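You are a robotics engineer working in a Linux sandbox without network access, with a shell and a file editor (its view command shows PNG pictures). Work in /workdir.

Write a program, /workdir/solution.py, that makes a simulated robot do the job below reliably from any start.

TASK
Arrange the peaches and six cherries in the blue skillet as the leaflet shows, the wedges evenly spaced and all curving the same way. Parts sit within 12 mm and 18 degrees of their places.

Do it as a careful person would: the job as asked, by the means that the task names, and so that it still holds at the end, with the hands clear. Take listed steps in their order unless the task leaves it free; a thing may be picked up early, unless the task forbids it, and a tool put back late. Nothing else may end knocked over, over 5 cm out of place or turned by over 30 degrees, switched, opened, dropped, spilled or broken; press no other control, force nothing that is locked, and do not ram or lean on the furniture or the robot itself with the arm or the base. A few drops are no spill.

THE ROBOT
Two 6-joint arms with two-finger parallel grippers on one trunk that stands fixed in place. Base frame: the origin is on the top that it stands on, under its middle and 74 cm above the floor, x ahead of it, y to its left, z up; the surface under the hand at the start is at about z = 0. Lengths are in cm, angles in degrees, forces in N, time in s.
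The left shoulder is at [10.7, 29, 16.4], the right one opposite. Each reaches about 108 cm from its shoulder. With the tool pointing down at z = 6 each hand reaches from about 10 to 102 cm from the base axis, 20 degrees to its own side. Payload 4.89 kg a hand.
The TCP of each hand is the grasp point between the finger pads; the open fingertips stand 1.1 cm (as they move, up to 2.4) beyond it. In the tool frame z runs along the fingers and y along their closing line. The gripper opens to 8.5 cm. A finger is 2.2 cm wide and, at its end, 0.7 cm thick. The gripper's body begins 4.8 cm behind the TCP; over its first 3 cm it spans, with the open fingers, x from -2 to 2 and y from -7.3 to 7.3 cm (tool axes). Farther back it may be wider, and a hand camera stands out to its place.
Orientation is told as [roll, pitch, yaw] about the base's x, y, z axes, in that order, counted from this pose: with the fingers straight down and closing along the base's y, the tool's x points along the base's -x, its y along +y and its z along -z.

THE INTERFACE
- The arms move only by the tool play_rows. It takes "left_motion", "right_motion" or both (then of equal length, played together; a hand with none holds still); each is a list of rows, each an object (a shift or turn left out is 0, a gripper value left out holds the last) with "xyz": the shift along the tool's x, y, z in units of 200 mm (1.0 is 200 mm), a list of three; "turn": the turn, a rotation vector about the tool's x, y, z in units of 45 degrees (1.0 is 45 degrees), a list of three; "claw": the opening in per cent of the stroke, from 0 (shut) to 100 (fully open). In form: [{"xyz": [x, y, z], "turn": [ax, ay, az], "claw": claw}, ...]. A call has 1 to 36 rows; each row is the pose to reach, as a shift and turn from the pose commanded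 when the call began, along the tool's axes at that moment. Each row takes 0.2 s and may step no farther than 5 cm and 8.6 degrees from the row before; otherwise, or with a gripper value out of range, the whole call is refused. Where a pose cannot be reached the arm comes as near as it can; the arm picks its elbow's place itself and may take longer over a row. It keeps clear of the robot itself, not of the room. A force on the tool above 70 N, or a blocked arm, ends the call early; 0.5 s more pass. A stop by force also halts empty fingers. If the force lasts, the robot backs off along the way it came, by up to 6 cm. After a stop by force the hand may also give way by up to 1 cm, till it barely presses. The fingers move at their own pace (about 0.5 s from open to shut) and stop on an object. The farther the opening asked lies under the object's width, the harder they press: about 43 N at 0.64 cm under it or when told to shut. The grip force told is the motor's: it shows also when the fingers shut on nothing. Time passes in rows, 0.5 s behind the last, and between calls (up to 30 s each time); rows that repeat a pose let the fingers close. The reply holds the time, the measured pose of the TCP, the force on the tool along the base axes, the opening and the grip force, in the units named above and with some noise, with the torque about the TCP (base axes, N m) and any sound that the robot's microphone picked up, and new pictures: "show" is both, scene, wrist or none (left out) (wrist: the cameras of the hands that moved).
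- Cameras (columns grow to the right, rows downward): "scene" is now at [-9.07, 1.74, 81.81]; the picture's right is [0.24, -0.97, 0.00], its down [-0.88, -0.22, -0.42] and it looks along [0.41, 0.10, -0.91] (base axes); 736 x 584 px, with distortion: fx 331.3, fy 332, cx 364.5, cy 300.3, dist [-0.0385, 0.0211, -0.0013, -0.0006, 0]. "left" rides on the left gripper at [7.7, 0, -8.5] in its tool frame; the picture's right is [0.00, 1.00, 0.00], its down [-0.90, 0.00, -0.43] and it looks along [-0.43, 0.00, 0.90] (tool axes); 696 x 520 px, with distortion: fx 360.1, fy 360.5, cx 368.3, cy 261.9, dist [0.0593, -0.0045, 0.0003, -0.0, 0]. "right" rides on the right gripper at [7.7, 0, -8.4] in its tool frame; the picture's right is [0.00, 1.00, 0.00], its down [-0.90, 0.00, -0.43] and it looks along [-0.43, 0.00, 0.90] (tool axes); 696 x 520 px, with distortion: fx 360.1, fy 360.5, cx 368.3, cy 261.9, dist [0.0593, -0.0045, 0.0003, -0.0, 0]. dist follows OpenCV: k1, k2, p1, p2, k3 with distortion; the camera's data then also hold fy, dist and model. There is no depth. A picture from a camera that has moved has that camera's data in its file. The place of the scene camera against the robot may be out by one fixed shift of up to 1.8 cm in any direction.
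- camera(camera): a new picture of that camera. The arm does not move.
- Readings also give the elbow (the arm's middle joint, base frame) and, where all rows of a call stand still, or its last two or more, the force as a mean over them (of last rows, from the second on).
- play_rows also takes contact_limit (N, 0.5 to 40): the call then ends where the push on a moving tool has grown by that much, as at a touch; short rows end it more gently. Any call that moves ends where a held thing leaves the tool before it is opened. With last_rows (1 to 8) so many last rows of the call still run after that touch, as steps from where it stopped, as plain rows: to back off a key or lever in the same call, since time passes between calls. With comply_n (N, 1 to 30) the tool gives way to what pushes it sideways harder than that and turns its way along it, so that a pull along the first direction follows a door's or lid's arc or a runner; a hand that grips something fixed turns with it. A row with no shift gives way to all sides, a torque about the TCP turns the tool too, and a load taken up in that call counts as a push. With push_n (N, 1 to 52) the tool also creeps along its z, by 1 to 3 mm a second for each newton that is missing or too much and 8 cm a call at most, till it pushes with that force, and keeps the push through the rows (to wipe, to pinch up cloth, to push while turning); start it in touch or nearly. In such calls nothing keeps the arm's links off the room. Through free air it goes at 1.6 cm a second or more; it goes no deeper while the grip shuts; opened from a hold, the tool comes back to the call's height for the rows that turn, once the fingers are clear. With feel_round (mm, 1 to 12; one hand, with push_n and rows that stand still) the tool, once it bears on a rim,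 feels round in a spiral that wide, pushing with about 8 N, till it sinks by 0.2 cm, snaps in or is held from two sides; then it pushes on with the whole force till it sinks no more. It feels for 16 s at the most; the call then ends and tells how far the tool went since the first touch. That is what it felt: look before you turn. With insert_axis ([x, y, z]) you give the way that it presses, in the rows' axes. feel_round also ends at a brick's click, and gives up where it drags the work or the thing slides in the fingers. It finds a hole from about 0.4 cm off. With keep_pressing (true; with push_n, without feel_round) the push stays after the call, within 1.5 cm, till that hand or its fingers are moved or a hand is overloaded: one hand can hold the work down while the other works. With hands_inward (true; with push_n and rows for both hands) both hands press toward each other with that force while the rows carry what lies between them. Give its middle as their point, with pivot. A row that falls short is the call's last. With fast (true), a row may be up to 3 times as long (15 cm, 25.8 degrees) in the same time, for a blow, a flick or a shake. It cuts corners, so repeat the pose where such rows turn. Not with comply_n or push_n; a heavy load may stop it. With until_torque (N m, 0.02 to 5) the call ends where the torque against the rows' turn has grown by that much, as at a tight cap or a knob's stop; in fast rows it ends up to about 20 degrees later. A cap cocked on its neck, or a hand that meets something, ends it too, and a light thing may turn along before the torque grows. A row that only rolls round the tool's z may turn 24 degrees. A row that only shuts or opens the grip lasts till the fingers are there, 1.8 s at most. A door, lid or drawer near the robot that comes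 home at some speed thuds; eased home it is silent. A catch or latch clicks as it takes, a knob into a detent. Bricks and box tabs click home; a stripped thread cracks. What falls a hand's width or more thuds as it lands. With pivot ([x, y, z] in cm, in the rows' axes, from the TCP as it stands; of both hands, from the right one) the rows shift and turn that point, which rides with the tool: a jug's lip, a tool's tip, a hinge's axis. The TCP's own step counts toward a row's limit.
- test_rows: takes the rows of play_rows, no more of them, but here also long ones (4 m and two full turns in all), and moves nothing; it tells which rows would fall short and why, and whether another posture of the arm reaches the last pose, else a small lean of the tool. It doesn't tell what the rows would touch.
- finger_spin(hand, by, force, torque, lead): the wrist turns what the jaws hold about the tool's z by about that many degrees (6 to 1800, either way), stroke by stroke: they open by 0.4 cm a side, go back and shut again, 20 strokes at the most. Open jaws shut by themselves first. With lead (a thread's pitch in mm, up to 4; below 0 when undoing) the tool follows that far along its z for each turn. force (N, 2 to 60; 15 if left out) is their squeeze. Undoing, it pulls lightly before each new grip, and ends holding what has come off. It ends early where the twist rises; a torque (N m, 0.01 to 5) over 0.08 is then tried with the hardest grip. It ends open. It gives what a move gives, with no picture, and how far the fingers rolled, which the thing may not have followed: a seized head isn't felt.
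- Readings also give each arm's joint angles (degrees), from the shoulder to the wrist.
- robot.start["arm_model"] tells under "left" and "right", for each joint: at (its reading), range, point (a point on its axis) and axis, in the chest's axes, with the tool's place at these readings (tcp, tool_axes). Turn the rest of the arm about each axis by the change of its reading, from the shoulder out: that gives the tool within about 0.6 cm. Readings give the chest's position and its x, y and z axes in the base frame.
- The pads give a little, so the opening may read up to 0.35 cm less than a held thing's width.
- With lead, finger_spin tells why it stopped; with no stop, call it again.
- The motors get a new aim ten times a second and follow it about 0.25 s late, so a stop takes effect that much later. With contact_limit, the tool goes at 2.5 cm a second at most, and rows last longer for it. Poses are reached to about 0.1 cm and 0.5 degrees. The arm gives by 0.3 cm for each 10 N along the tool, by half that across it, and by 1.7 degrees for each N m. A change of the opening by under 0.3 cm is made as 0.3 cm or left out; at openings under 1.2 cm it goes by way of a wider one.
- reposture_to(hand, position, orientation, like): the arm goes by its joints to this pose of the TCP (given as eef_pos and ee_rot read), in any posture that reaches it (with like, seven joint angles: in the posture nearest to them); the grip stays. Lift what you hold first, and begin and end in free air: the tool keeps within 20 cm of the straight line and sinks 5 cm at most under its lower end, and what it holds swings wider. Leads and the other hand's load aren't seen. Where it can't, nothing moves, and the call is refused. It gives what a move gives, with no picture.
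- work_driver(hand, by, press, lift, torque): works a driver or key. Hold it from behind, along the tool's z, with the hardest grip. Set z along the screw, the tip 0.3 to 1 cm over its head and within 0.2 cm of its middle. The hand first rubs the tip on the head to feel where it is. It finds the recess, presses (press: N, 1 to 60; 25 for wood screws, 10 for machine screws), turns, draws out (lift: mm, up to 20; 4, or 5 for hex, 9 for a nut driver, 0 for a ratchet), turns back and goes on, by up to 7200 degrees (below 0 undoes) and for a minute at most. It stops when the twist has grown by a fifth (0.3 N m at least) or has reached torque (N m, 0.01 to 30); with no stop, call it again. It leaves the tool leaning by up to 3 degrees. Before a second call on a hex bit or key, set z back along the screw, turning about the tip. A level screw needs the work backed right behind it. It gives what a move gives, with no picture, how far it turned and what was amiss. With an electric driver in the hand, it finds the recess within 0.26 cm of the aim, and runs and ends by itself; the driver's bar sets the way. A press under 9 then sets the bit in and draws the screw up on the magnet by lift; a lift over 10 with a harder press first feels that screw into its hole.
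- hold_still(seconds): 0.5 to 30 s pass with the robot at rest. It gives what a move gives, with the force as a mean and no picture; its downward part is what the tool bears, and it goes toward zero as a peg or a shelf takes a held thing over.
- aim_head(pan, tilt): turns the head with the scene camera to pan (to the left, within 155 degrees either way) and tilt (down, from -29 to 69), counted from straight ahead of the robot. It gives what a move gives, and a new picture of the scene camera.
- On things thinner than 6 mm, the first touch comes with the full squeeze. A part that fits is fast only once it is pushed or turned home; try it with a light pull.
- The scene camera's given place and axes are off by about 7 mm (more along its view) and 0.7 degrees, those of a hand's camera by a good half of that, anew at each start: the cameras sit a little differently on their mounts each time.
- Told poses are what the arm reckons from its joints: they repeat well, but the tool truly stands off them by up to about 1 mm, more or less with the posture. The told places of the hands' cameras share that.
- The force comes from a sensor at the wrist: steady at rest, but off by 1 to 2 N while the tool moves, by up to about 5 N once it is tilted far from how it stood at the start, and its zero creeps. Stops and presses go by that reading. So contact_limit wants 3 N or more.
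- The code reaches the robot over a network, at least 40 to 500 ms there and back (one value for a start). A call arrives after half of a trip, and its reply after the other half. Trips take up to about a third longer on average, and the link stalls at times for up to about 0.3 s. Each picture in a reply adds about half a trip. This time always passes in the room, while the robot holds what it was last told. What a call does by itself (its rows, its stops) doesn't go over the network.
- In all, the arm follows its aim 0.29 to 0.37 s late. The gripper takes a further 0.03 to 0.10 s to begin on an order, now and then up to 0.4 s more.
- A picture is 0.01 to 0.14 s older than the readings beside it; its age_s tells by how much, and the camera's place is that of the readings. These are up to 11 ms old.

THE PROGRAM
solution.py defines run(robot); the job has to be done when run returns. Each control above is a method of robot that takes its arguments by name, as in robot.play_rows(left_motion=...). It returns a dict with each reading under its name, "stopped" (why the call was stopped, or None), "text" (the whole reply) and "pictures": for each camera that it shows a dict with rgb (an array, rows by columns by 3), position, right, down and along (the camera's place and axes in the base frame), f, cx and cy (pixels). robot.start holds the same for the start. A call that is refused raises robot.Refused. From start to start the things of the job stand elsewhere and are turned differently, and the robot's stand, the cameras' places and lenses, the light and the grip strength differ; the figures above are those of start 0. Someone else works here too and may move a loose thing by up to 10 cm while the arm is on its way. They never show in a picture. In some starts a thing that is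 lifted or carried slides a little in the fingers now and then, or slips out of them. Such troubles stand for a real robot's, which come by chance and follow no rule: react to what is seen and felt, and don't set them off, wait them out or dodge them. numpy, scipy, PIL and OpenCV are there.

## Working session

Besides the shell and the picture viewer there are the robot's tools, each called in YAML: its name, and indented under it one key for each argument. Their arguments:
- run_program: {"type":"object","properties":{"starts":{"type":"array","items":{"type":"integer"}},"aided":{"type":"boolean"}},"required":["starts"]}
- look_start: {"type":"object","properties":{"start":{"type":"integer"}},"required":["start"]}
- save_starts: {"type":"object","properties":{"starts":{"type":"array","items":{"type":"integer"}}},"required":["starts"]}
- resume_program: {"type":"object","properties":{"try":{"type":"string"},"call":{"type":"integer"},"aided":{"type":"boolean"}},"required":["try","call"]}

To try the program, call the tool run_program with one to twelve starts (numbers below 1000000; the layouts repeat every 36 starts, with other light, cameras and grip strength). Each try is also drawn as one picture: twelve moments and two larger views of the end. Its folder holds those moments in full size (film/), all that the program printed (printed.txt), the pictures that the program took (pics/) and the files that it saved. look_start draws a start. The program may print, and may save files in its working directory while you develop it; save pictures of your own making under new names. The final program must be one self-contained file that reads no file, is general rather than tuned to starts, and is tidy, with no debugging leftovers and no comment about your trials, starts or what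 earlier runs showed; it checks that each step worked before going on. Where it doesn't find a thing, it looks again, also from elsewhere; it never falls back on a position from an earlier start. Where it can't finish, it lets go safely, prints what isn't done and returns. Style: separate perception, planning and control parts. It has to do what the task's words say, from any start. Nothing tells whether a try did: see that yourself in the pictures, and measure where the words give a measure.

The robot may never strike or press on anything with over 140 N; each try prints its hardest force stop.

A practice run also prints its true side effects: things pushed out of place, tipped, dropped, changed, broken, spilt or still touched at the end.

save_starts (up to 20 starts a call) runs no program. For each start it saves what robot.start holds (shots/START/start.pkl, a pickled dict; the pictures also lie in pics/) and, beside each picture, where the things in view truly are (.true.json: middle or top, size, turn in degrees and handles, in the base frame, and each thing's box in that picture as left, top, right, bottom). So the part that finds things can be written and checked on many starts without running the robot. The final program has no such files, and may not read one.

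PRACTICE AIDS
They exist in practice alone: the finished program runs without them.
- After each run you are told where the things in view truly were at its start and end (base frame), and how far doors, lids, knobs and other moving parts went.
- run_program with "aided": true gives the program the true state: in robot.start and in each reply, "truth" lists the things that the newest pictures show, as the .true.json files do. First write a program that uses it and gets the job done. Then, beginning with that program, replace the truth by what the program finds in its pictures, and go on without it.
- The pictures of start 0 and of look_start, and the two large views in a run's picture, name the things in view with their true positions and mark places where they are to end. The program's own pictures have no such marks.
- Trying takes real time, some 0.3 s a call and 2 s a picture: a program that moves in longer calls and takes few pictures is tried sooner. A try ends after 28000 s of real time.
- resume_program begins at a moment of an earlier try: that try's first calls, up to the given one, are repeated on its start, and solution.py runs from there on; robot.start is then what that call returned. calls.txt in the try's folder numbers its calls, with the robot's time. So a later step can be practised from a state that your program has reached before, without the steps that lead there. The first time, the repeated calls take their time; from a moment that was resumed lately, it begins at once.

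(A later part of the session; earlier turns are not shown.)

```bash
cd /workdir && cat src/40_planning.py
```

```text
# ======================================================================================
# Planning
# ======================================================================================

TRAVEL_HEIGHT = 11.0
FINGER_HALF_WIDTH, FINGER_THICKNESS = 1.1, 0.7
OPEN, SHUT = 8.5, 0.0


# ---------------------------------------------------------------- the arms' reach

class Kinematics:
    """An arm's joints, from the robot's own model of it, in the posture that it starts in."""

    def __init__(self, model, chest):
        moving = [i for i, (low, high) in enumerate(model['range']) if high > low]
        self.zero = np.array(model['at'])[moving]
        self.limits = np.array(model['range'])[moving] + np.outer([5, 5, 6, 5, 5, 5], [1, -1])
        self.points = np.array(model['point'])[moving] + chest
        axes = np.array(model['axis'])[moving]
        self.axes = axes / np.linalg.norm(axes, axis=1)[:, None]
        self.tool = Pose(np.array(model['tcp']) + chest, np.array(model['tool_axes']).T)
        self.base = self.points[0] * [1, 1, 0]

    def forward(self, joints):
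        """The tool's pose, and a point on and the direction of each joint's axis."""
        R, shift, points, axes = np.eye(3), np.zeros(3), [], []
        for point, axis, angle in zip(self.points, self.axes, joints - self.zero):
            point, axis = R @ point + shift, R @ axis
            points.append(point)
            axes.append(axis)
            step = turn(axis, angle)
            R, shift = step @ R, step @ (shift - point) + point
        return Pose(R @ self.tool.p + shift, R @ self.tool.R), np.array(points), np.array(axes)

    def solve(self, pose):
        """The joint angles for a pose, whatever their limits; None if there are none."""
        joints = self.zero.copy()
        joints[0] += wrap(bearing(pose.p - self.base) - bearing(self.tool.p - self.base)) * self.axes[0, 2]
        for _ in range(30):
            now, points, axes = self.forward(joints)
            error = np.r_[pose.p - now.p, 30 * (now.back - pose.back)]
            if np.linalg.norm(error) < 0.05:
                roll = pose.R[:, 0] @ now.R[:, :2]
                joints[-1] = wrap(joints[-1] + bearing(roll) * np.sign(axes[-1] @ now.R[:, 2]))
                return joints
            jacobian = np.vstack([np.cross(axes, now.p - points).T, 30 * np.cross(axes, -now.back).T])[:, :-1]
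            step = np.degrees(np.linalg.solve(jacobian.T @ jacobian + np.eye(5), jacobian.T @ error))
            joints[:-1] += step * min(1, 30 / np.abs(step).max())
        return None

    def leeway(self, pose):
        """About how far the hand is from the end of a joint or from its own shoulder; below zero beyond."""
        joints = self.solve(pose)
        if joints is None:
            return -10.0
        to_ends = np.minimum(joints - self.limits[:, 0], self.limits[:, 1] - joints).min()
        column, shoulder = self.forward(joints)[1][:2]
        housing = np.vstack([np.linspace(column, column + 1.1 * (shoulder - column), 4), self.base + UP * 7])
        return min(to_ends / 2, clearance(pose, WEDGE.open_gap, housing) - 8.0)

    def leeway_down_to(self, pose):
        return min(self.leeway(pose), self.leeway(hover(pose)))

    def may_reach(self, pose):
        return self.leeway_down_to(pose) > -0.7

    def between(self, a, b):
        """Poses on a straight line from a to b that spin the way round that the wrist allows."""
        from_joints, to_joints = self.solve(a), self.solve(b)
        spin = wrap(b.spin - a.spin)
        if from_joints is not None and to_joints is not None:
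            change = (to_joints - from_joints) * np.sign(self.axes[:, 2])
            spin += 360 * round((change[0] + change[-1] - spin) / 360)
        count = max(1, math.ceil(abs(spin) / 40), math.ceil(apart(a.p, b.p) / 12))
        poses = []
        for share in np.arange(1, count + 1) / count:
            back = a.back + (b.back - a.back) * share
            axes = tipping(back / np.linalg.norm(back)) @ tool_axes(a.spin + spin * share)
            poses.append(Pose(a.p + (b.p - a.p) * share, axes))
        return poses

    def routes(self, a, b):
        """Ways from a to b that go up, across and down; the lowest first."""
        for height, swerve in ((TRAVEL_HEIGHT, 0), (TRAVEL_HEIGHT + 7, 0), (TRAVEL_HEIGHT + 15, 0), (30, 6)):
            way = [hover(a, height)] + self.between(hover(a, height), hover(b, height))
            outward = [pose.shifted(swerve * heading(bearing(pose.p - self.base))) for pose in way[1:-1]]
            yield [way[0], *outward, way[-1], b]


def hover(pose, height=TRAVEL_HEIGHT):
    return pose.raised(max(0.0, height - pose.p[2]))


# ---------------------------------------------------------------- the hand's shape

def fingertip(gap):
    """How far the fingertips stand beyond the TCP at this opening; they swing on links."""
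    link = 5.715
    return 2.4 - link + math.sqrt(link ** 2 - (gap / 2 - 0.5) ** 2)


def hand_boxes(gap):
    """The half of the hand at +y, as boxes (least x, y, z, most x, y, z) in the tool's axes."""
    pad, tip, side = gap / 2, fingertip(gap), FINGER_HALF_WIDTH
    return np.array([[-side, pad, tip - 0.8, side, pad + FINGER_THICKNESS, tip],
                     [-side, pad, tip - 4.4, side, pad + 1.3, tip - 0.8],
                     [-1.4, pad, tip - 7.0, 1.4, pad + 3.1, tip - 4.4],
                     [-2.0, -1, -10.0, 2.0, 6.2 + 0.13 * gap, -5.6],
                     [-4.5, -1, -30.0, 4.5, 4.5, -8.0],
                     [4.0, -1, -12.5, 10.2, 2.5, -7.0]])


def clearance(pose, gap, points):
    """The least distance from the hand to these points; below zero where they lie inside it."""
    local = (points - pose.p) @ pose.R
    local[:, 1] = np.abs(local[:, 1])
    boxes = hand_boxes(gap)[:, None]
    beyond = np.maximum(boxes[..., :3] - local, local - boxes[..., 3:])
    distances = np.linalg.norm(np.maximum(beyond, 0), axis=-1) + np.minimum(beyond.max(axis=-1), 0)
    return distances.min(initial=10.0)


def fingertip_corners(R, gap):
    """The eight corners of the two fingertips, from the TCP."""
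    return np.array([[x, side * (gap / 2 + y), fingertip(gap)] for x in (-FINGER_HALF_WIDTH, FINGER_HALF_WIDTH)
                     for side in (-1, 1) for y in (0, FINGER_THICKNESS)]) @ R.T


# ---------------------------------------------------------------- what is in the way

class Obstacles:
    """Points on all that a hand must keep off."""

    def __init__(self, world):
        centre, handle = world.skillet.centre, heading(world.skillet.handle)
        wall = [centre + around(120) * radius + UP * height for radius, height in
                ((CARAMEL_RADIUS, 1.3), (12.6, 2.9), (13.2, RIM_HEIGHT + 0.3),
                 (RIM_RADIUS + RIM_WIDTH, RIM_HEIGHT + 0.3), (RIM_RADIUS, 2.5))]
        grip = [centre + np.outer(np.arange(RIM_RADIUS, HANDLE_REACH, 0.8), handle) + np.cross(UP, handle) * side
                + UP * height for side in (-1.6, 0, 1.6) for height in (2.5, HANDLE_TOP)]
        rims = [along_outline(tray + 0.5 * np.sign(tray.mean(axis=0) - tray), 0.6) + UP * (TRAY_RIM_HEIGHT - 0.1)
                for tray in world.trays]
        self.dishes = np.vstack(wall + grip + rims)
        self.pieces = {piece: piece.points for piece in world.pieces}
        self.leaflet = self.leaflet_bound(world.dishes_outline())

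    @staticmethod
    def leaflet_bound(outline):
        """The nearest that the leaflet can be, which leans back somewhere behind the dishes."""
        edge = along_outline(outline, 2.0)
        far_side = np.array([point for point in edge if inside_by(outline, point + X_AXIS) < -0.8])
        return np.vstack([far_side + X_AXIS * (0.5 + 0.38 * height) + UP * height for height in range(2, 27, 3)])

    def near(self, point, moved, within=14):
        """The points near a place, but for those of the piece that is being moved."""
        points = np.vstack([self.dishes] + [surface for piece, surface in self.pieces.items() if piece is not moved])
        return points[np.hypot(*(points - point)[:, :2].T) < within]

    def room_for(self, piece, moved):
        """How far a piece would lie from all else, up to 5 cm; below zero where it would overlap something."""
        points, outline = self.near(piece.at, moved, within=8), convex_outline(piece.points)
        points = points[(points[:, 2] > piece.at[2] + 0.1) & (points[:, 2] < piece.points[:, 2].max() + 0.5)]
        normals = outward_normals(outline)
        return (points @ normals.T - np.sum(outline * normals, axis=1)).max(axis=1).min(initial=5.0)

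    def cost(self, pose, gap, moved):
        """How tight it is for the hand here; infinite if it does not fit."""
        room = clearance(pose, gap, self.near(pose.p, moved))
        if room < -0.35:
            return math.inf
        return 3 * max(0.0, 0.7 - room) + max(0.0, 0.5 - clearance(pose, gap, self.leaflet))


# ---------------------------------------------------------------- grasps

@dataclass(frozen=True)
class Hold:
    """How the jaws stand to a piece. Their spin and the bearing of their tilt count from its yaw."""
    spin: float
    tilt: float
    toward: float
    cost: float = 0.0


WEDGE_HOLDS = [Hold(0, 26, 90), Hold(180, 26, 90, cost=0.3)]
ROUND_HOLDS = [Hold(0, tilt, 0, cost=tilt / 15) for tilt in (0, 10, 20, 30, 38)]


def grasp_pose(piece, hold, gap):
    """The pose in which the jaws, at this opening, stand round a piece.

    A wedge would squirt out of upright jaws, so they lean toward its back, with the lower
    fingertip on the floor. Round fruit is taken at its widest.
    """
    R = tool_axes(piece.yaw + hold.spin, hold.tilt, piece.yaw + hold.toward)
    if piece.kind is WEDGE:
        middle = piece.at + 0.3 * heading(piece.yaw + 90) - R[:, 2] * fingertip(gap)
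        return Pose(np.append(middle[:2], piece.at[2] - fingertip_corners(R, gap)[:, 2].min()), R)
    height, depth = (2.2, 1.0) if piece.kind is HALF else (0.9, 0.45)
    tilt = math.radians(hold.tilt)
    depth = min(depth, (height - 0.15 - FINGER_HALF_WIDTH * math.sin(tilt)) / math.cos(tilt))
    return Pose(piece.at + UP * height - R[:, 2] * (fingertip(piece.kind.held_gap) - depth), R)


@dataclass(eq=False)
class Stance:
    """A way to stand the jaws round a piece or its place, turned as `piece` is."""
    piece: Piece
    hold: Hold
    pose: Pose
    cost: float


def holds_for(piece):
    return WEDGE_HOLDS if piece.kind is WEDGE else ROUND_HOLDS


def either_way(piece):
    """The piece, and a boat also as it is described from its other side."""
    if not piece.is_boat:
        return [piece]
    return [piece, replace(piece, yaw=piece.yaw + 180, roll=2 * BOAT_ROLLS[0] - piece.roll)]


# ---------------------------------------------------------------- strokes with a fingertip

SLIDING_RADIUS = 2.6  # the larger, the less a pushed wedge turns
SCOOP_GAP, SCOOP_TILT, SCOOP_THROW = 5.0, 30, 3.7
SCOOP_PATH = [(-2.0, 1.45), (0.8, 1.45), (-0.7, 1.45), (-0.7, 0.1), (0.9, 0.1), (1.5, 0.5), (2.2, 1.1), (3.0, 1.4)]


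@dataclass(eq=False)
class Stroke:
    """The poses that take a fingertip against a piece, and how the piece should lie afterwards."""
    poses: list
    gap: float
    outcome: Piece


@dataclass(eq=False)
class Push:
    """A straight push from a point on a piece's outline, where `inward` points into the piece."""
    contact: np.ndarray
    inward: np.ndarray
    shift: np.ndarray
    outcome: Piece


def contacts(piece):
    """Points round the foot of a piece, each with the direction into it."""
    outline = convex_outline(piece.points[piece.points[:, 2] < piece.at[2] + 1.2])
    ends = np.cumsum(np.linalg.norm(np.roll(outline, -1, axis=0) - outline, axis=1))
    for distance in (np.arange(14) + 0.5) * ends[-1] / 14:
        side = np.searchsorted(ends, distance)
        inward = -outward_normals(outline)[side]
        yield outline[(side + 1) % len(outline)] + (ends[side] - distance) * np.cross(UP, inward), inward


def ever_longer_pushes(piece, contact, inward, slant):
    """Pushes at a slant to the outline, for as long as the fingertip would not slide off."""
    step, at, turned = 0.5 * heading(bearing(inward) + slant), piece.at, 0.0
    for count in range(1, 9):
        lever = turn(UP, turned) @ (contact - piece.at) * [1, 1, 0] * (piece.kind is WEDGE)
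        swing = np.cross(lever, step)[2] / (SLIDING_RADIUS ** 2 + lever @ lever)
        at, turned = at + step - swing * np.cross(UP, lever), turned + math.degrees(swing)
        if abs(turned - slant) > 40:
            return
        if count % 2 == 0:
            yield Push(contact, inward, step * count, replace(piece, at=at, yaw=piece.yaw + turned))


def push_poses(piece, push, R):
    """The poses of shut fingers, set as R, from just off the contact to the push's end; or None."""
    corners = fingertip_corners(R, SHUT)
    ahead = corners @ push.inward
    leading, lowest = corners[ahead > ahead.max() - 0.2].mean(axis=0), corners[:, 2].min()
    touch = Pose(push.contact + UP * (piece.at[2] + 0.15) - [*leading[:2], lowest], R)
    end = touch.shifted(push.shift)
    if leading[2] - lowest > 0.6 or clearance(touch, SHUT, piece.points) < -0.1 \
            or clearance(end, SHUT, push.outcome.points) < -0.4:
        return None
    return [touch.shifted(-0.5 * push.inward), touch, end, end.shifted(-0.5 * push.inward)]


def scoop_stroke(boat, spin):
    """The lower finger heels a boat over, gets under its raised edge and rolls it onto a cut face."""
    R, forward = tool_axes(boat.yaw + spin, SCOOP_TILT, boat.yaw + 90), heading(boat.yaw - 90)
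    corners = np.array(sorted(fingertip_corners(R, SCOOP_GAP), key=lambda corner: corner[2]))
    pad_edge = np.append(corners[2:4, :2].mean(axis=0), corners[0, 2])
    poses = [Pose(boat.at + forward * distance + UP * height - pad_edge, R) for distance, height in SCOOP_PATH]
    return Stroke(poses, SCOOP_GAP, Piece(WEDGE, boat.at + SCOOP_THROW * forward, boat.yaw))


# ---------------------------------------------------------------- choices

class Planner:
    """Chooses grasps and strokes for one arm. `can_go` asks the robot whether the arm gets to a pose."""

    def __init__(self, world, kinematics, can_go):
        self.world, self.kinematics, self.can_go = world, kinematics, can_go
        self.obstacles = Obstacles(world)
        self.checked = {}

    def in_reach(self, *poses):
        return all(map(self.kinematics.may_reach, poses)) and all(map(self.can_go, poses))

    def view(self, point, height, spin):
        """An upright pose over a point, spun as near as can be to the spin asked; or None."""
        for lift, change in product((0, 5, 10), sorted(range(-180, 180, 20), key=abs)):
            pose = Pose(np.append(point[:2], height + lift), tool_axes(spin + change))
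            if clearance(pose, OPEN, self.obstacles.leaflet) > 0 and self.in_reach(pose):
                return pose
        return None

    # ------------------------------------------------------------ taking and setting down

    def stances(self, piece, hold, gap, moved, yaw_slack=(0,)):
        """The stances with this hold that fit, the best first. Round fruit may be taken from any side."""
        outward = bearing(piece.at - self.kinematics.base)
        if piece.kind is WEDGE:
            options = [(replace(side, yaw=side.yaw + slack), abs(slack) / 3 + 2 * (side.roll < BOAT_ROLLS[0]))
                       for side in either_way(piece) for slack in yaw_slack]
        else:
            options = [(replace(piece, yaw=outward + spin), abs(spin) / 300) for spin in range(-180, 180, 15)]
        found = []
        for turned, extra in options:
            pose = grasp_pose(turned, hold, gap)
            found.append(Stance(turned, hold, pose, extra + self.obstacles.cost(pose, gap, moved)))
        return sorted((stance for stance in found if stance.cost < math.inf), key=lambda stance: stance.cost)

    def first_in_reach(self, stances):
        return next((stance for stance in stances if self.in_reach(stance.pose)), None)

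    def pick_stance(self, piece, hold):
        if (piece, hold) not in self.checked:
            stances = [] if piece.propped else self.stances(piece, hold, piece.kind.open_gap, piece)
            self.checked[piece, hold] = self.first_in_reach(stances)
        return self.checked[piece, hold]

    def place_stance(self, place, hold, moved):
        if self.obstacles.room_for(place, moved) < -0.1:
            return None
        return self.first_in_reach(self.stances(place, hold, place.kind.release_gap, moved, (0, -3, 3, -6, 6)))

    def order(self, places, unfilled, pieces):
        """The unfilled places, each with the pieces to try for it, in the order to serve them.

        A piece that lies on a place goes there. Next come the places that allow only one hold,
        while there is still a choice of pieces. Places and pieces far from the arm's base go first.
        """
        pieces = sorted(pieces, key=lambda piece: -apart(piece.at, self.kinematics.base))
        ranked = []
        for index in unfilled:
            place = places[index]
            lying_there = [piece for piece in pieces if apart(piece.at, place.at) < 2.5]
            costs = [stance.cost if self.kinematics.may_reach(stance.pose) else 10 for hold in WEDGE_HOLDS
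                     for stance in self.stances(place, hold, WEDGE.release_gap, None)] if place.kind is WEDGE else []
            rank = not lying_there, -round(max(costs, default=0) / 3), -apart(place.at, self.kinematics.base)
            ranked.append((rank, index, lying_there or pieces))
        return [(index, pieces) for _, index, pieces in sorted(ranked, key=lambda entry: entry[0])]

    def transfer(self, pieces, place):
        """The piece to bring to a place and the stance to take it in; None if none can be brought."""
        for piece in pieces:
            best, least = None, math.inf
            for hold in holds_for(piece):
                pick = hold.cost < least and self.pick_stance(piece, hold)
                put = pick and self.place_stance(place, hold, piece)
                if put and hold.cost + pick.cost + put.cost < least:
                    best, least = (piece, pick), hold.cost + pick.cost + put.cost
            if best:
                return best
        return None

    def free_spots(self, piece):
        """The roomiest spots on the trays; for a boat, which needs much room, also in the skillet."""
        grid = level_grid(WORKTOP, 0, 1.5).reshape(-1, 3)
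        rooms = []
        for spot in grid:
            if self.world.on_a_dish(spot, -3.5) and (piece.is_boat or not self.world.in_skillet(spot)):
                nearest = min((apart(point, spot) for point in self.obstacles.near(spot, piece, 6)), default=6)
                rooms.append((nearest - apart(spot, piece.at) / 30, spot + UP * self.world.floor_at(spot)))
        return [spot for _, spot in sorted(rooms, key=lambda room: -room[0]) if self.kinematics.leeway(
            Pose(spot + UP * 3, tool_axes(0, 20, bearing(spot - self.kinematics.base)))) > 0][:40]

    def parking(self, piece):
        """The stances to take a piece and to set it down where it has room; or None."""
        picks = [pick for hold in holds_for(piece) if (pick := self.pick_stance(piece, hold))]
        if not picks:
            return None
        pick = min(picks, key=lambda pick: pick.cost + pick.hold.cost)
        swings = sorted(range(-180, 180, 30), key=abs) if piece.kind is WEDGE else (0,)
        for spot, swing in product(self.free_spots(piece), swings):
            place = replace(pick.piece, at=spot, yaw=pick.piece.yaw + swing)
            if self.obstacles.room_for(place, piece) > 0.5 and self.shortfall(place, piece) < 0.7:
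                stances = self.stances(place, pick.hold, piece.kind.open_gap, piece)
                put = self.first_in_reach([stance for stance in stances if stance.piece.roll == place.roll
                                           and (piece.kind is not WEDGE or stance.piece.yaw == place.yaw)])
                if put and (not piece.is_boat or self.scoop(place, piece, spare=0.8)):
                    return pick, put
        return None

    # ------------------------------------------------------------ pushing

    def scoop(self, boat, moved, spare=-0.3):
        """The stroke that lays a boat flat, if there is room for it; or None."""
        options = []
        for side, spin in product(either_way(boat), (0, 180)):
            stroke = scoop_stroke(side, spin)
            halfway = replace(side, at=(side.at + stroke.outcome.at) / 2)
            room = min(self.obstacles.room_for(piece, moved) for piece in (halfway, stroke.outcome))
            cost = max(self.obstacles.cost(pose, stroke.gap, moved) for pose in stroke.poses)
            if room > spare and cost < 2.5:
                options.append((cost + self.shortfall(stroke.outcome, moved) + (side.roll < BOAT_ROLLS[0]), stroke))
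        strokes = [stroke for _, stroke in sorted(options, key=lambda option: option[0])]
        return next((stroke for stroke in strokes if self.in_reach(stroke.poses[0], stroke.poses[-1])), None)

    def shortfall(self, piece, moved):
        """How much the best grasp of a piece lacks in reach and in room, were the piece to lie flat."""
        flat = Piece(piece.kind, np.append(piece.at[:2], self.world.floor_at(piece.at)), piece.yaw)
        if piece.kind is WEDGE:
            grasps = [(replace(flat, yaw=side.yaw), hold) for side in either_way(piece) for hold in WEDGE_HOLDS]
        else:
            outward = bearing(piece.at - self.kinematics.base)
            grasps = [(replace(flat, yaw=outward + spin), ROUND_HOLDS[2]) for spin in range(-90, 90, 30)]
        near, gap, lacks = self.obstacles.near(piece.at, moved), piece.kind.open_gap, []
        for turned, hold in grasps:
            pose = grasp_pose(turned, hold, gap)
            lacks.append(2 * max(0.0, 0.4 - clearance(pose, gap, near)) + max(0.0, 0.8 - self.kinematics.leeway_down_to(pose)))
        crowding = max(0.0, 1.5 - self.obstacles.room_for(flat, moved))
        return min(lacks) + crowding * (0.3 if piece.lies_flat else 1.5)

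    def push_stroke(self, piece, push):
        """A stroke for a push, with the hand as upright and as clear of things as can be; or None."""
        outward, options = bearing(piece.at - self.kinematics.base), []
        leans = [(0, 0)] + list(product((18, 35), (0, 45, -45, 90, -90, 180)))
        for (tilt, toward), spin in product(leans, range(0, 360, 45 if piece.kind is WEDGE else 90)):
            poses = push_poses(piece, push, tool_axes(bearing(push.inward) + spin, tilt, outward + toward))
            if poses and self.kinematics.may_reach(poses[0]):
                cost = max(self.obstacles.cost(pose, SHUT, piece) for pose in poses[::2])
                hidden = push.inward @ poses[0].R[:, 0] < -0.5
                options.append((cost + tilt / 30 + 0.7 * hidden + max(0.0, 1 - self.kinematics.leeway(poses[0])), poses))
        options = [poses for cost, poses in sorted(options, key=lambda option: option[0]) if cost < 4]
        poses = next((poses for poses in options[:6] if self.in_reach(*poses[::2])), None)
        return poses and Stroke(poses, SHUT, push.outcome)

    def nudge(self, piece, least_gain):
        """The stroke that does most to make a piece fit to be taken, if it gains so much; or None."""
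        enough = self.shortfall(piece, piece) - least_gain
        snug = min(0.1, self.obstacles.room_for(piece, piece) - 0.1)
        options = []
        for (contact, inward), slant in product(contacts(piece), (-30, 0, 30) if piece.kind is WEDGE else (0,)):
            for push in ever_longer_pushes(piece, contact, inward, slant):
                if self.obstacles.room_for(push.outcome, piece) < snug:
                    break
                shortfall = self.shortfall(push.outcome, piece)
                if shortfall < enough:
                    options.append((shortfall + 0.04 * np.linalg.norm(push.shift), push))
        strokes = (self.push_stroke(piece, push) for _, push in sorted(options, key=lambda option: option[0]))
        return next(filter(None, strokes), None)
```

```bash
cd /workdir && cat src/50_control.py src/60_job.py
```

```text
# ======================================================================================
# Control
# ======================================================================================

class Trouble(Exception):
    """A step did not go as planned, so that the worktop has to be looked over again."""


def spaced(start, way, step):
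    """The way cut into steps that are short enough for one row each."""
    steps = []
    for goal in way:
        swing = Rotation.from_matrix(start.R.T @ goal.R).as_rotvec(degrees=True)
        count = max(1, math.ceil(np.linalg.norm(goal.p - start.p) / step), math.ceil(np.linalg.norm(swing) / 8))
        steps += [Pose(start.p + (goal.p - start.p) * share,
                       start.R @ Rotation.from_rotvec(swing * share, degrees=True).as_matrix())
                  for share in np.arange(1, count + 1) / count]
        start = goal
    return steps


class Arm:
    """One arm with its gripper and its camera."""

    MOST_ROWS = 36

    def __init__(self, robot, side):
        self.robot, self.side = robot, side
        self.kinematics = Kinematics(robot.start['arm_model'][side], np.array(robot.start['chest position']))
        self.rest = Pose(self.kinematics.base + [31, 6 if side == 'left' else -6, 33], tool_axes(0))
        self.misfit, self.white = None, None
        self.load, self.taken_from = None, None
        self.tried = []
        self.read(robot.start)
        self.aim = self.pose

    def read(self, reply):
        axes = Rotation.from_euler('xyz', reply[self.side + '_ee_rot'], degrees=True).as_matrix() @ TOOL_DOWN
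        self.pose = Pose(np.array(reply[self.side + '_eef_pos'], float), axes)
        self.gap, self.grip = reply[self.side + '_finger_gap'], reply[self.side + '_gripper_force']

    def look(self):
        data = self.robot.camera(camera=self.side)['pictures'][self.side]
        hand = self.pose.p + fingertip_corners(self.pose.R, self.gap + 0.6)
        if self.load:
            hand = np.vstack([hand + self.pose.R @ [side, 0, 1] for side in (-3, 3)])
        picture = Picture(data, self.misfit, self.white, hand)
        self.white = picture.white
        return picture

    # ------------------------------------------------------------ moving

    def rows(self, poses, gap=None):
        """The poses as rows. Their turns run on past half a turn, as the way through them does."""
        to_tool, rows, before = self.aim.R.T, [], np.zeros(3)
        for pose in poses:
            swing = Rotation.from_matrix(to_tool @ pose.R).as_rotvec(degrees=True)
            if np.linalg.norm(swing - before) > 180:
                swing *= 1 - 360 / np.linalg.norm(swing)
            before = swing
            rows.append({'xyz': (to_tool @ (pose.p - self.aim.p) / 20).tolist(), 'turn': (swing / 45).tolist()})
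            if gap is not None:
                rows[-1]['claw'] = 100 * gap / OPEN
        return {self.side + '_motion': rows}

    def play(self, poses, gap=None, **options):
        """One call of the robot. Returns why it stopped early, or None."""
        try:
            reply = self.robot.play_rows(**self.rows(poses, gap), **options)
        except self.robot.Refused as refusal:
            raise Trouble(f'a move was refused ({refusal})') from refusal
        self.read(reply)
        arrived = not reply['stopped'] and mismatch(self.pose, poses[-1]) < 0.6
        self.aim = poses[-1] if arrived else self.pose
        return reply['stopped']

    def move(self, way, gap=None, step=4.5, contact=None):
        """Go through these poses. Returns False if the contact force was met before the end."""
        steps = spaced(self.aim, way, step)
        options = {} if contact is None else {'contact_limit': contact}
        for _ in range(12):
            batch = steps[:self.MOST_ROWS]
            stopped = self.play(batch, gap, **options)
            if self.load and not self.holds(self.load):
                lost, self.load = self.load, None
                raise Trouble(f'the {lost.name} slipped out of the jaws')
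            if not stopped:
                done = len(batch)
            elif 'left the tool' in stopped:
                done = int(np.argmin([mismatch(self.aim, pose) for pose in batch]))
            elif contact and 'as much as was asked' in stopped:
                return False
            else:
                raise Trouble(stopped)
            if done == len(steps):
                return True
            steps = spaced(self.aim, steps[done:], step + 0.01)
        raise Trouble(f'the {self.side} arm keeps being stopped')

    def short_rows(self, way):
        """The numbers of the poses on a way that the robot says it would not reach."""
        try:
            listed = re.search(r'fall short: row ([\d, ]+)', self.robot.test_rows(**self.rows(way))['text'])
        except self.robot.Refused:
            return [len(way)]
        return [int(number) for number in re.findall(r'\d+', listed.group(1))] if listed else []

    def can_go(self, pose):
        """Whether the robot says that the arm gets down to a pose, which was not tried twice to no avail."""
        if sum(mismatch(pose, other) < 0.8 for other in self.tried) > 1:
            return False
        *_, (*across, _) = self.kinematics.routes(self.aim, pose)
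        return max(self.short_rows([*across, hover(pose), pose.raised(4), pose]), default=0) < len(across)

    def travel(self, pose, gap=None):
        """Go to a pose by the lowest way that is clear, or else by the roomiest."""
        ways = list(self.kinematics.routes(self.aim, pose))
        self.move(next((way for way in ways[:-1] if not self.short_rows(way)), ways[-1]), gap)
        if mismatch(self.pose, pose) > 0.6:
            self.move([pose])
        if mismatch(self.pose, pose) > 0.6:
            raise Trouble(f'the {self.side} arm fell short')

    def rise(self):
        """Go straight up to the height of travel, gently at first."""
        lifts = [lift for lift in (0.5, 1.4, 2.5) if self.aim.p[2] + lift < TRAVEL_HEIGHT]
        self.move([self.aim.raised(lift) for lift in lifts] + [hover(self.aim)])

    def descend(self, pose):
        """Come down on a pose, feeling for anything in the way. Returns how far above it the hand stops."""
        self.move([hover(pose, self.aim.p[2] - 1), pose.raised(2.4), *(pose.raised(0.4 * n) for n in range(5, -1, -1))],
                  contact=3.5)
        return self.aim.p[2] - pose.p[2]

    # ------------------------------------------------------------ handling fruit

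    def jaws(self, gap):
        self.play([self.aim], gap)

    def holds(self, kind):
        return self.grip > 1.0 and self.gap > kind.asked_gap + 0.03

    def close_on(self, stance):
        """Close the jaws round a piece. At a wedge they feel for the floor first, and stay just above it."""
        kind = stance.piece.kind
        if kind is WEDGE:
            self.move([stance.pose.raised(-0.7)], step=0.1, contact=3)
            lift = self.aim.p[2] - stance.pose.p[2] + 0.15
            for gaps in ((kind.open_gap,), (2.3,), (kind.near_gap, kind.held_gap)):
                self.move([grasp_pose(stance.piece, stance.hold, gap).raised(lift) for gap in gaps], gaps[0])
        else:
            self.jaws(kind.near_gap)
        self.jaws(kind.asked_gap)

    def take(self, stance):
        """Take a piece, starting above it with open jaws."""
        kind = stance.piece.kind
        if self.descend(stance.pose.raised(0.4 if kind is WEDGE else 0)) > 0.25:
            self.tried.append(stance.pose)
            raise Trouble(f'a finger met something at the {kind.name}')
        self.close_on(stance)
        if not self.holds(kind):
            self.tried.append(stance.pose)
            self.move([stance.pose.raised(0.3)], kind.open_gap)
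            raise Trouble(f'the jaws did not get the {kind.name}')
        self.load, self.taken_from = kind, stance
        self.rise()

    def put(self, stance, wherever_it_lands=False):
        """Set the held piece down, starting above its place. Returns False if something is in the way."""
        kind = self.load
        pose = grasp_pose(stance.piece, stance.hold, kind.held_gap).raised(0.2 if kind is WEDGE else 0.05)
        down = self.descend(pose) < 0.9 or wherever_it_lands
        if down:
            self.load = None
            self.jaws(kind.release_gap)
        self.rise()
        return down

    def unload(self):
        """Put back what the hand holds, and come up."""
        if self.load:
            self.travel(hover(self.taken_from.pose))
            self.put(self.taken_from, wherever_it_lands=True)
        self.rise()

    def stroke(self, poses):
        """Take a fingertip lightly along these poses, starting above the first."""
        self.tried.append(poses[0])
        if self.descend(poses[0]) > 0.4:
            raise Trouble('the fingertip met something on its way down')
        if not self.move(poses[1:], step=0.4, contact=4):
            self.move([self.aim.shifted(0.5 * heading(bearing(poses[0].p - poses[1].p)))])
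        self.rise()


# ======================================================================================
# The job
# ======================================================================================

AIMED, ALLOWED = (0.6, 9.0), (1.0, 15.0)  # how far off and how far turned a piece may lie
MOST_MOVES, MOST_TROUBLES = 150, 30


class NoView(Trouble):
    """A hand cannot get over a place to look at it."""


class Impasse(Trouble):
    """A trouble that trying again is unlikely to mend."""


def fits(piece, place, tolerance):
    distance, angle = tolerance
    turned = abs(wrap(piece.yaw - place.yaw)) if place.kind is WEDGE else 0
    return piece.kind is place.kind and apart(piece.at, place.at) <= distance and turned <= angle


class Job:
    def __init__(self, robot):
        self.robot = robot
        self.left, self.right = Arm(robot, 'left'), Arm(robot, 'right')
        self.busy = [self.left, self.right]
        self.world = None
        self.tries = Counter()
        self.steps_done, self.inspected = 0, False

    # ------------------------------------------------------------ taking turns

    def clear_hands(self, but=None):
        for arm in [arm for arm in self.busy if arm is not but]:
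            arm.move([hover(arm.aim, arm.rest.p[2])])
            arm.travel(arm.rest)
            self.busy.remove(arm)

    def use(self, arm):
        """A planner for this arm, with the other one out of its way."""
        self.clear_hands(but=arm)
        self.busy = [arm]
        return Planner(self.world, arm.kinematics, arm.can_go)

    def arm_at(self, point):
        return self.left if point[1] > self.world.skillet.centre[1] else self.right

    # ------------------------------------------------------------ looking

    def view(self, arm, point, height, spin=None):
        pose = self.use(arm).view(point, height, arm.aim.spin if spin is None else spin)
        if pose is None:
            raise NoView(f'the {arm.side} hand finds no place to look from')
        arm.travel(pose, None if arm.load else OPEN)
        return arm.look()

    def two_views(self, arm, point, spin):
        """Two pictures of a place from side by side, the nearer one first."""
        sides = sorted((point + side * heading(spin + 90) for side in (-5, 5)), key=lambda side: apart(side, arm.aim.p))
        return [self.view(arm, side, 26, spin) for side in sides]

    def note_pieces(self, pictures):
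        self.world.pieces = find_pieces(pictures, self.world)

    def look_at(self, arm, point):
        self.note_pieces(self.two_views(arm, point, arm.aim.spin))

    def look_again(self, arm, piece):
        """The piece as the hand over it sees it now."""
        now = follow(arm.look(), self.world, piece)
        self.world.pieces.remove(piece)
        if now is None:
            raise Trouble(f'the {piece.kind.name} does not lie as it should')
        self.world.pieces.append(now)
        return now

    def find_dishes(self):
        """The skillet and the trays as the head sees them, looking other ways while one is missing."""
        self.clear_hands()
        worlds = []
        for pan, tilt in ((0, 65), (20, 60), (-20, 60), (0, 50)):
            picture = Picture(self.robot.aim_head(pan=pan, tilt=tilt)['pictures']['scene'])
            centre = spot_skillet(picture)
            handle = None if centre is None else find_handle(picture, centre)
            if handle is not None:
                worlds.append(World(Skillet(centre, handle), find_trays(picture)))
                if len(worlds[-1].trays) > 1:
                    break
        if not worlds:
            raise Impasse('the skillet is not to be seen')
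        return max(worlds, key=lambda world: len(world.trays))

    def measure_skillet(self, arm):
        skillet = self.world.skillet
        pictures = self.two_views(arm, skillet.centre, skillet.handle + 90)
        rough = spot_skillet(pictures[0])
        centres = [] if rough is None else [fit_rim(picture, rough, 2.0) for picture in pictures]
        if not centres or any(centre is None for centre in centres):
            raise Trouble('the skillet is not where it was')
        centre = np.mean(centres, axis=0)
        if arm.misfit is None:
            views = pictures + [self.view(arm, centre, 16, arm.aim.spin + 120) for _ in range(2)]
            arm.misfit, centre = calibrate(views, centre)
            pictures = [Picture(picture.data, arm.misfit, arm.white, picture.hand) for picture in pictures]
        handles = [handle for picture in pictures if (handle := find_handle(picture, centre)) is not None]
        handle = bearing(sum(map(heading, handles))) if handles else skillet.handle
        self.world.pieces = [piece for piece in self.world.pieces if not self.world.in_skillet(piece.at)]
        self.world.skillet = Skillet(centre, handle)
        self.note_pieces(pictures)
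        self.inspected = True

    def measure_tray(self, arm, index):
        for _ in range(3):
            tray = self.world.trays[index]
            middle = tray.mean(axis=0)
            short_side = min(tray[1] - tray[0], tray[2] - tray[1], key=np.linalg.norm)
            pictures = self.two_views(arm, middle, bearing(short_side * np.sign(short_side[0])))
            seen = min(find_trays(pictures[0]), key=lambda other: apart(other.mean(axis=0), middle), default=tray)
            self.world.trays[index] = seen
            if apart(seen.mean(axis=0), middle) < 3.5:
                break
        self.note_pieces(pictures)

    def look_over(self, arm):
        """Measure the skillet and the trays on this arm's side, with the fruit in and near them."""
        self.measure_skillet(arm)
        for index, tray in enumerate(self.world.trays):
            if self.arm_at(tray.mean(axis=0)) is arm:
                self.measure_tray(arm, index)

    def survey(self):
        self.world = self.find_dishes()
        for arm in (self.left, self.right):
            self.look_over(arm)

    def search(self, kind):
        """Look all round the dishes until one more piece of a kind turns up."""
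        def count():
            return sum(piece.kind is kind for piece in self.world.pieces)

        known, centre = count(), self.world.skillet.centre
        spots = []
        for spot in [*centre + around(4) * 15, *along_outline(self.world.dishes_outline(), 3), centre]:
            if all(apart(spot, other) > 13 for other in spots):
                spots.append(spot)
        while spots and count() <= known:
            spots.sort(key=lambda spot: -apart(spot, self.busy[0].aim.p))
            spot = spots.pop()
            with suppress(NoView):
                self.note_pieces(self.two_views(self.arm_at(spot), spot, bearing(centre - spot)))
        if count() <= known:
            raise Impasse(f'a {kind.name} is missing')

    # ------------------------------------------------------------ moving fruit

    def fetch(self, arm, piece, stance):
        """Take a piece up. Returns False if a closer look calls for a new plan."""
        arm.travel(hover(stance.pose), piece.kind.open_gap)
        now = self.look_again(arm, piece)
        if not fits(now, piece, ALLOWED):
            return False
        swing = wrap(now.yaw - piece.yaw) if piece.kind is WEDGE else 0
        seen = replace(stance.piece, at=now.at, yaw=stance.piece.yaw + swing)
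        arm.take(replace(stance, piece=seen, pose=grasp_pose(seen, stance.hold, piece.kind.open_gap)))
        self.world.pieces.remove(now)
        return True

    def deliver(self, arm, hold, step, index):
        """Set the held piece down on a place, making sure that the skillet has not moved."""
        for attempt in range(3):
            place = self.world.pattern()[step][index]
            stance = self.use(arm).place_stance(place, hold, None)
            if stance is None:
                raise Trouble(f'there is no room for the {place.kind.name}')
            arm.travel(hover(stance.pose))
            centre = fit_rim(arm.look(), self.world.skillet.centre, 0.8)
            unmoved = centre is not None and apart(centre, self.world.skillet.centre) < 0.4
            if (unmoved or attempt) and arm.put(stance, wherever_it_lands=attempt > 0):
                self.tries[step, index] += 1
                self.world.pieces.append(stance.piece)
                self.look_again(arm, stance.piece)
                return
            self.measure_skillet(arm)

    def bring(self, arm, step, unfilled, pieces):
        """Bring one of these pieces to one of a step's places, if any can be brought."""
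        planner, places = self.use(arm), self.world.pattern()[step]
        ready = [piece for piece in pieces if piece.lies_flat and piece.kind is places[0].kind]
        for index, choice in planner.order(places, unfilled, ready) if ready else []:
            transfer = planner.transfer(choice, places[index])
            if transfer:
                piece, stance = transfer
                if self.fetch(arm, piece, stance):
                    self.deliver(arm, stance.hold, step, index)
                return True
        return False

    def park(self, arm, piece):
        """Carry a piece to a spot where it has room, if that can be done."""
        stances = self.use(arm).parking(piece)
        if stances and self.fetch(arm, piece, stances[0]):
            arm.travel(hover(stances[1].pose))
            arm.put(stances[1], wherever_it_lands=True)
            self.look_at(arm, stances[1].piece.at)
        return bool(stances)

    def push(self, arm, piece, stroke):
        """Make a stroke on a piece, if there is one, and see what came of it."""
        if stroke is None:
            return False
        arm.travel(hover(stroke.poses[0]), stroke.gap)
        now = self.look_again(arm, piece)
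        if fits(now, piece, AIMED):
            shift = now.at - piece.at
            arm.stroke([pose.shifted(shift) for pose in stroke.poses])
            outcome = replace(stroke.outcome, at=stroke.outcome.at + shift)
            self.world.pieces[self.world.pieces.index(now)] = outcome
            if piece.lies_flat and not self.world.in_skillet(piece.at):
                self.look_again(arm, outcome)
            else:
                self.look_at(arm, outcome.at)
        return True

    def free(self, arm, pieces):
        """Do something for one of these pieces, none of which can be brought to a place as it lies."""
        planner = self.use(arm)
        for piece in sorted(pieces, key=lambda piece: planner.shortfall(piece, piece)):
            if (piece.is_boat and self.push(arm, piece, planner.scoop(piece, piece))
                    or (piece.is_boat or self.world.in_skillet(piece.at)) and self.park(arm, piece)
                    or self.push(arm, piece, planner.nudge(piece, least_gain=0.2))):
                return True
        return False

    def make_room(self, arm, piece, place):
        """Take away a neighbour that bars the way to a piece or to its place, or else shift the piece."""
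        planner = self.use(arm)
        barred = place if any(planner.pick_stance(piece, hold) for hold in holds_for(piece)) else piece
        neighbours = [other for other in self.world.pieces
                      if other is not piece and other.kind is not HALF and apart(other.at, barred.at) < 8]
        return (any(self.park(arm, other) for other in sorted(neighbours, key=lambda other: apart(other.at, barred.at)))
                or self.push(arm, piece, planner.nudge(piece, least_gain=-1.0)))

    # ------------------------------------------------------------ the steps of the leaflet

    def sort_out(self):
        """The indices of the places that are not filled, step by step, and the pieces that lie in no place."""
        unfilled, loose = [], list(self.world.pieces)
        for step, places in enumerate(self.world.pattern()):
            unfilled.append([])
            for index, place in enumerate(places):
                tolerance = AIMED if step >= self.steps_done and self.tries[step, index] < 2 else ALLOWED
                settled = next((piece for piece in loose if piece.lies_flat and fits(piece, place, tolerance)), None)
                if settled:
                    loose.remove(settled)
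                else:
                    unfilled[step].append(index)
        return unfilled, loose

    def advance(self, step, unfilled, loose):
        """Do one thing toward filling a step's places. Fruit astray in the skillet is seen to first."""
        place = self.world.pattern()[step][unfilled[0]]
        astray = [piece for piece in loose if self.world.in_skillet(piece.at)]
        wanted = [piece for piece in loose if piece.kind is place.kind]
        pieces = astray or [piece for piece in wanted if self.world.on_a_dish(piece.at)] or wanted
        if not pieces:
            return self.search(place.kind)
        first = self.busy[0] if astray else self.arm_at(pieces[0].at)
        arms = sorted((self.left, self.right), key=lambda arm: arm is not first)
        if not (any(self.bring(arm, step, unfilled, pieces) or self.free(arm, pieces) for arm in arms)
                or any(self.make_room(arm, pieces[0], place) for arm in arms)):
            raise Impasse(f'there is no way to bring a {place.kind.name}')

    def go_on(self):
        """Make the next move. A step counts as done once a fresh look has shown it so."""
        unfilled, loose = self.sort_out()
        step = next((step for step, indices in enumerate(unfilled) if indices), len(unfilled))
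        if (step > self.steps_done or step == len(unfilled)) and not self.inspected:
            self.measure_skillet(self.busy[0])
        elif step == len(unfilled):
            return False
        else:
            self.steps_done = max(self.steps_done, step)
            try:
                self.advance(step, unfilled[step], loose)
            finally:
                self.inspected = False
        return True

    def take_stock(self):
        """Free the hands and see how things lie: from near by if that will do, else from scratch."""
        for arm in self.busy:
            arm.unload()
        if self.world and len(self.busy) == 1 and self.left.misfit is not None and self.right.misfit is not None:
            with suppress(Trouble):
                return self.look_over(self.busy[0])
        self.survey()

    def arrange(self):
        troubles, troubled = Counter(), True
        for _ in range(MOST_MOVES):
            try:
                if troubled:
                    self.take_stock()
                troubled = False
                if not self.go_on():
                    return
            except Trouble as trouble:
                print(f'Trouble: {trouble}.')
                troubled = True
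                troubles[str(trouble)] += 1
                if sum(troubles.values()) > MOST_TROUBLES or troubles[str(trouble)] > 2 and isinstance(trouble, Impasse):
                    return

    def finish(self):
        """Let go, take the hands clear, and say what is not done."""
        with suppress(Trouble):
            for arm in self.busy:
                arm.unload()
        with suppress(Trouble):
            self.clear_hands()
        if self.world is None:
            print('Not done: the skillet was not found, so no fruit was laid.')
            return
        self.steps_done = len(self.world.pattern())
        missing = [f'{len(indices)} of {len(places)} places for a {places[0].kind.name} are not filled'
                   for indices, places in zip(self.sort_out()[0], self.world.pattern()) if indices]
        print('Not done: ' + '; '.join(missing) + '.' if missing else 'The fruit lies as the leaflet shows.')


def run(robot):
    job = Job(robot)
    try:
        job.arrange()
    finally:
        job.finish()
```

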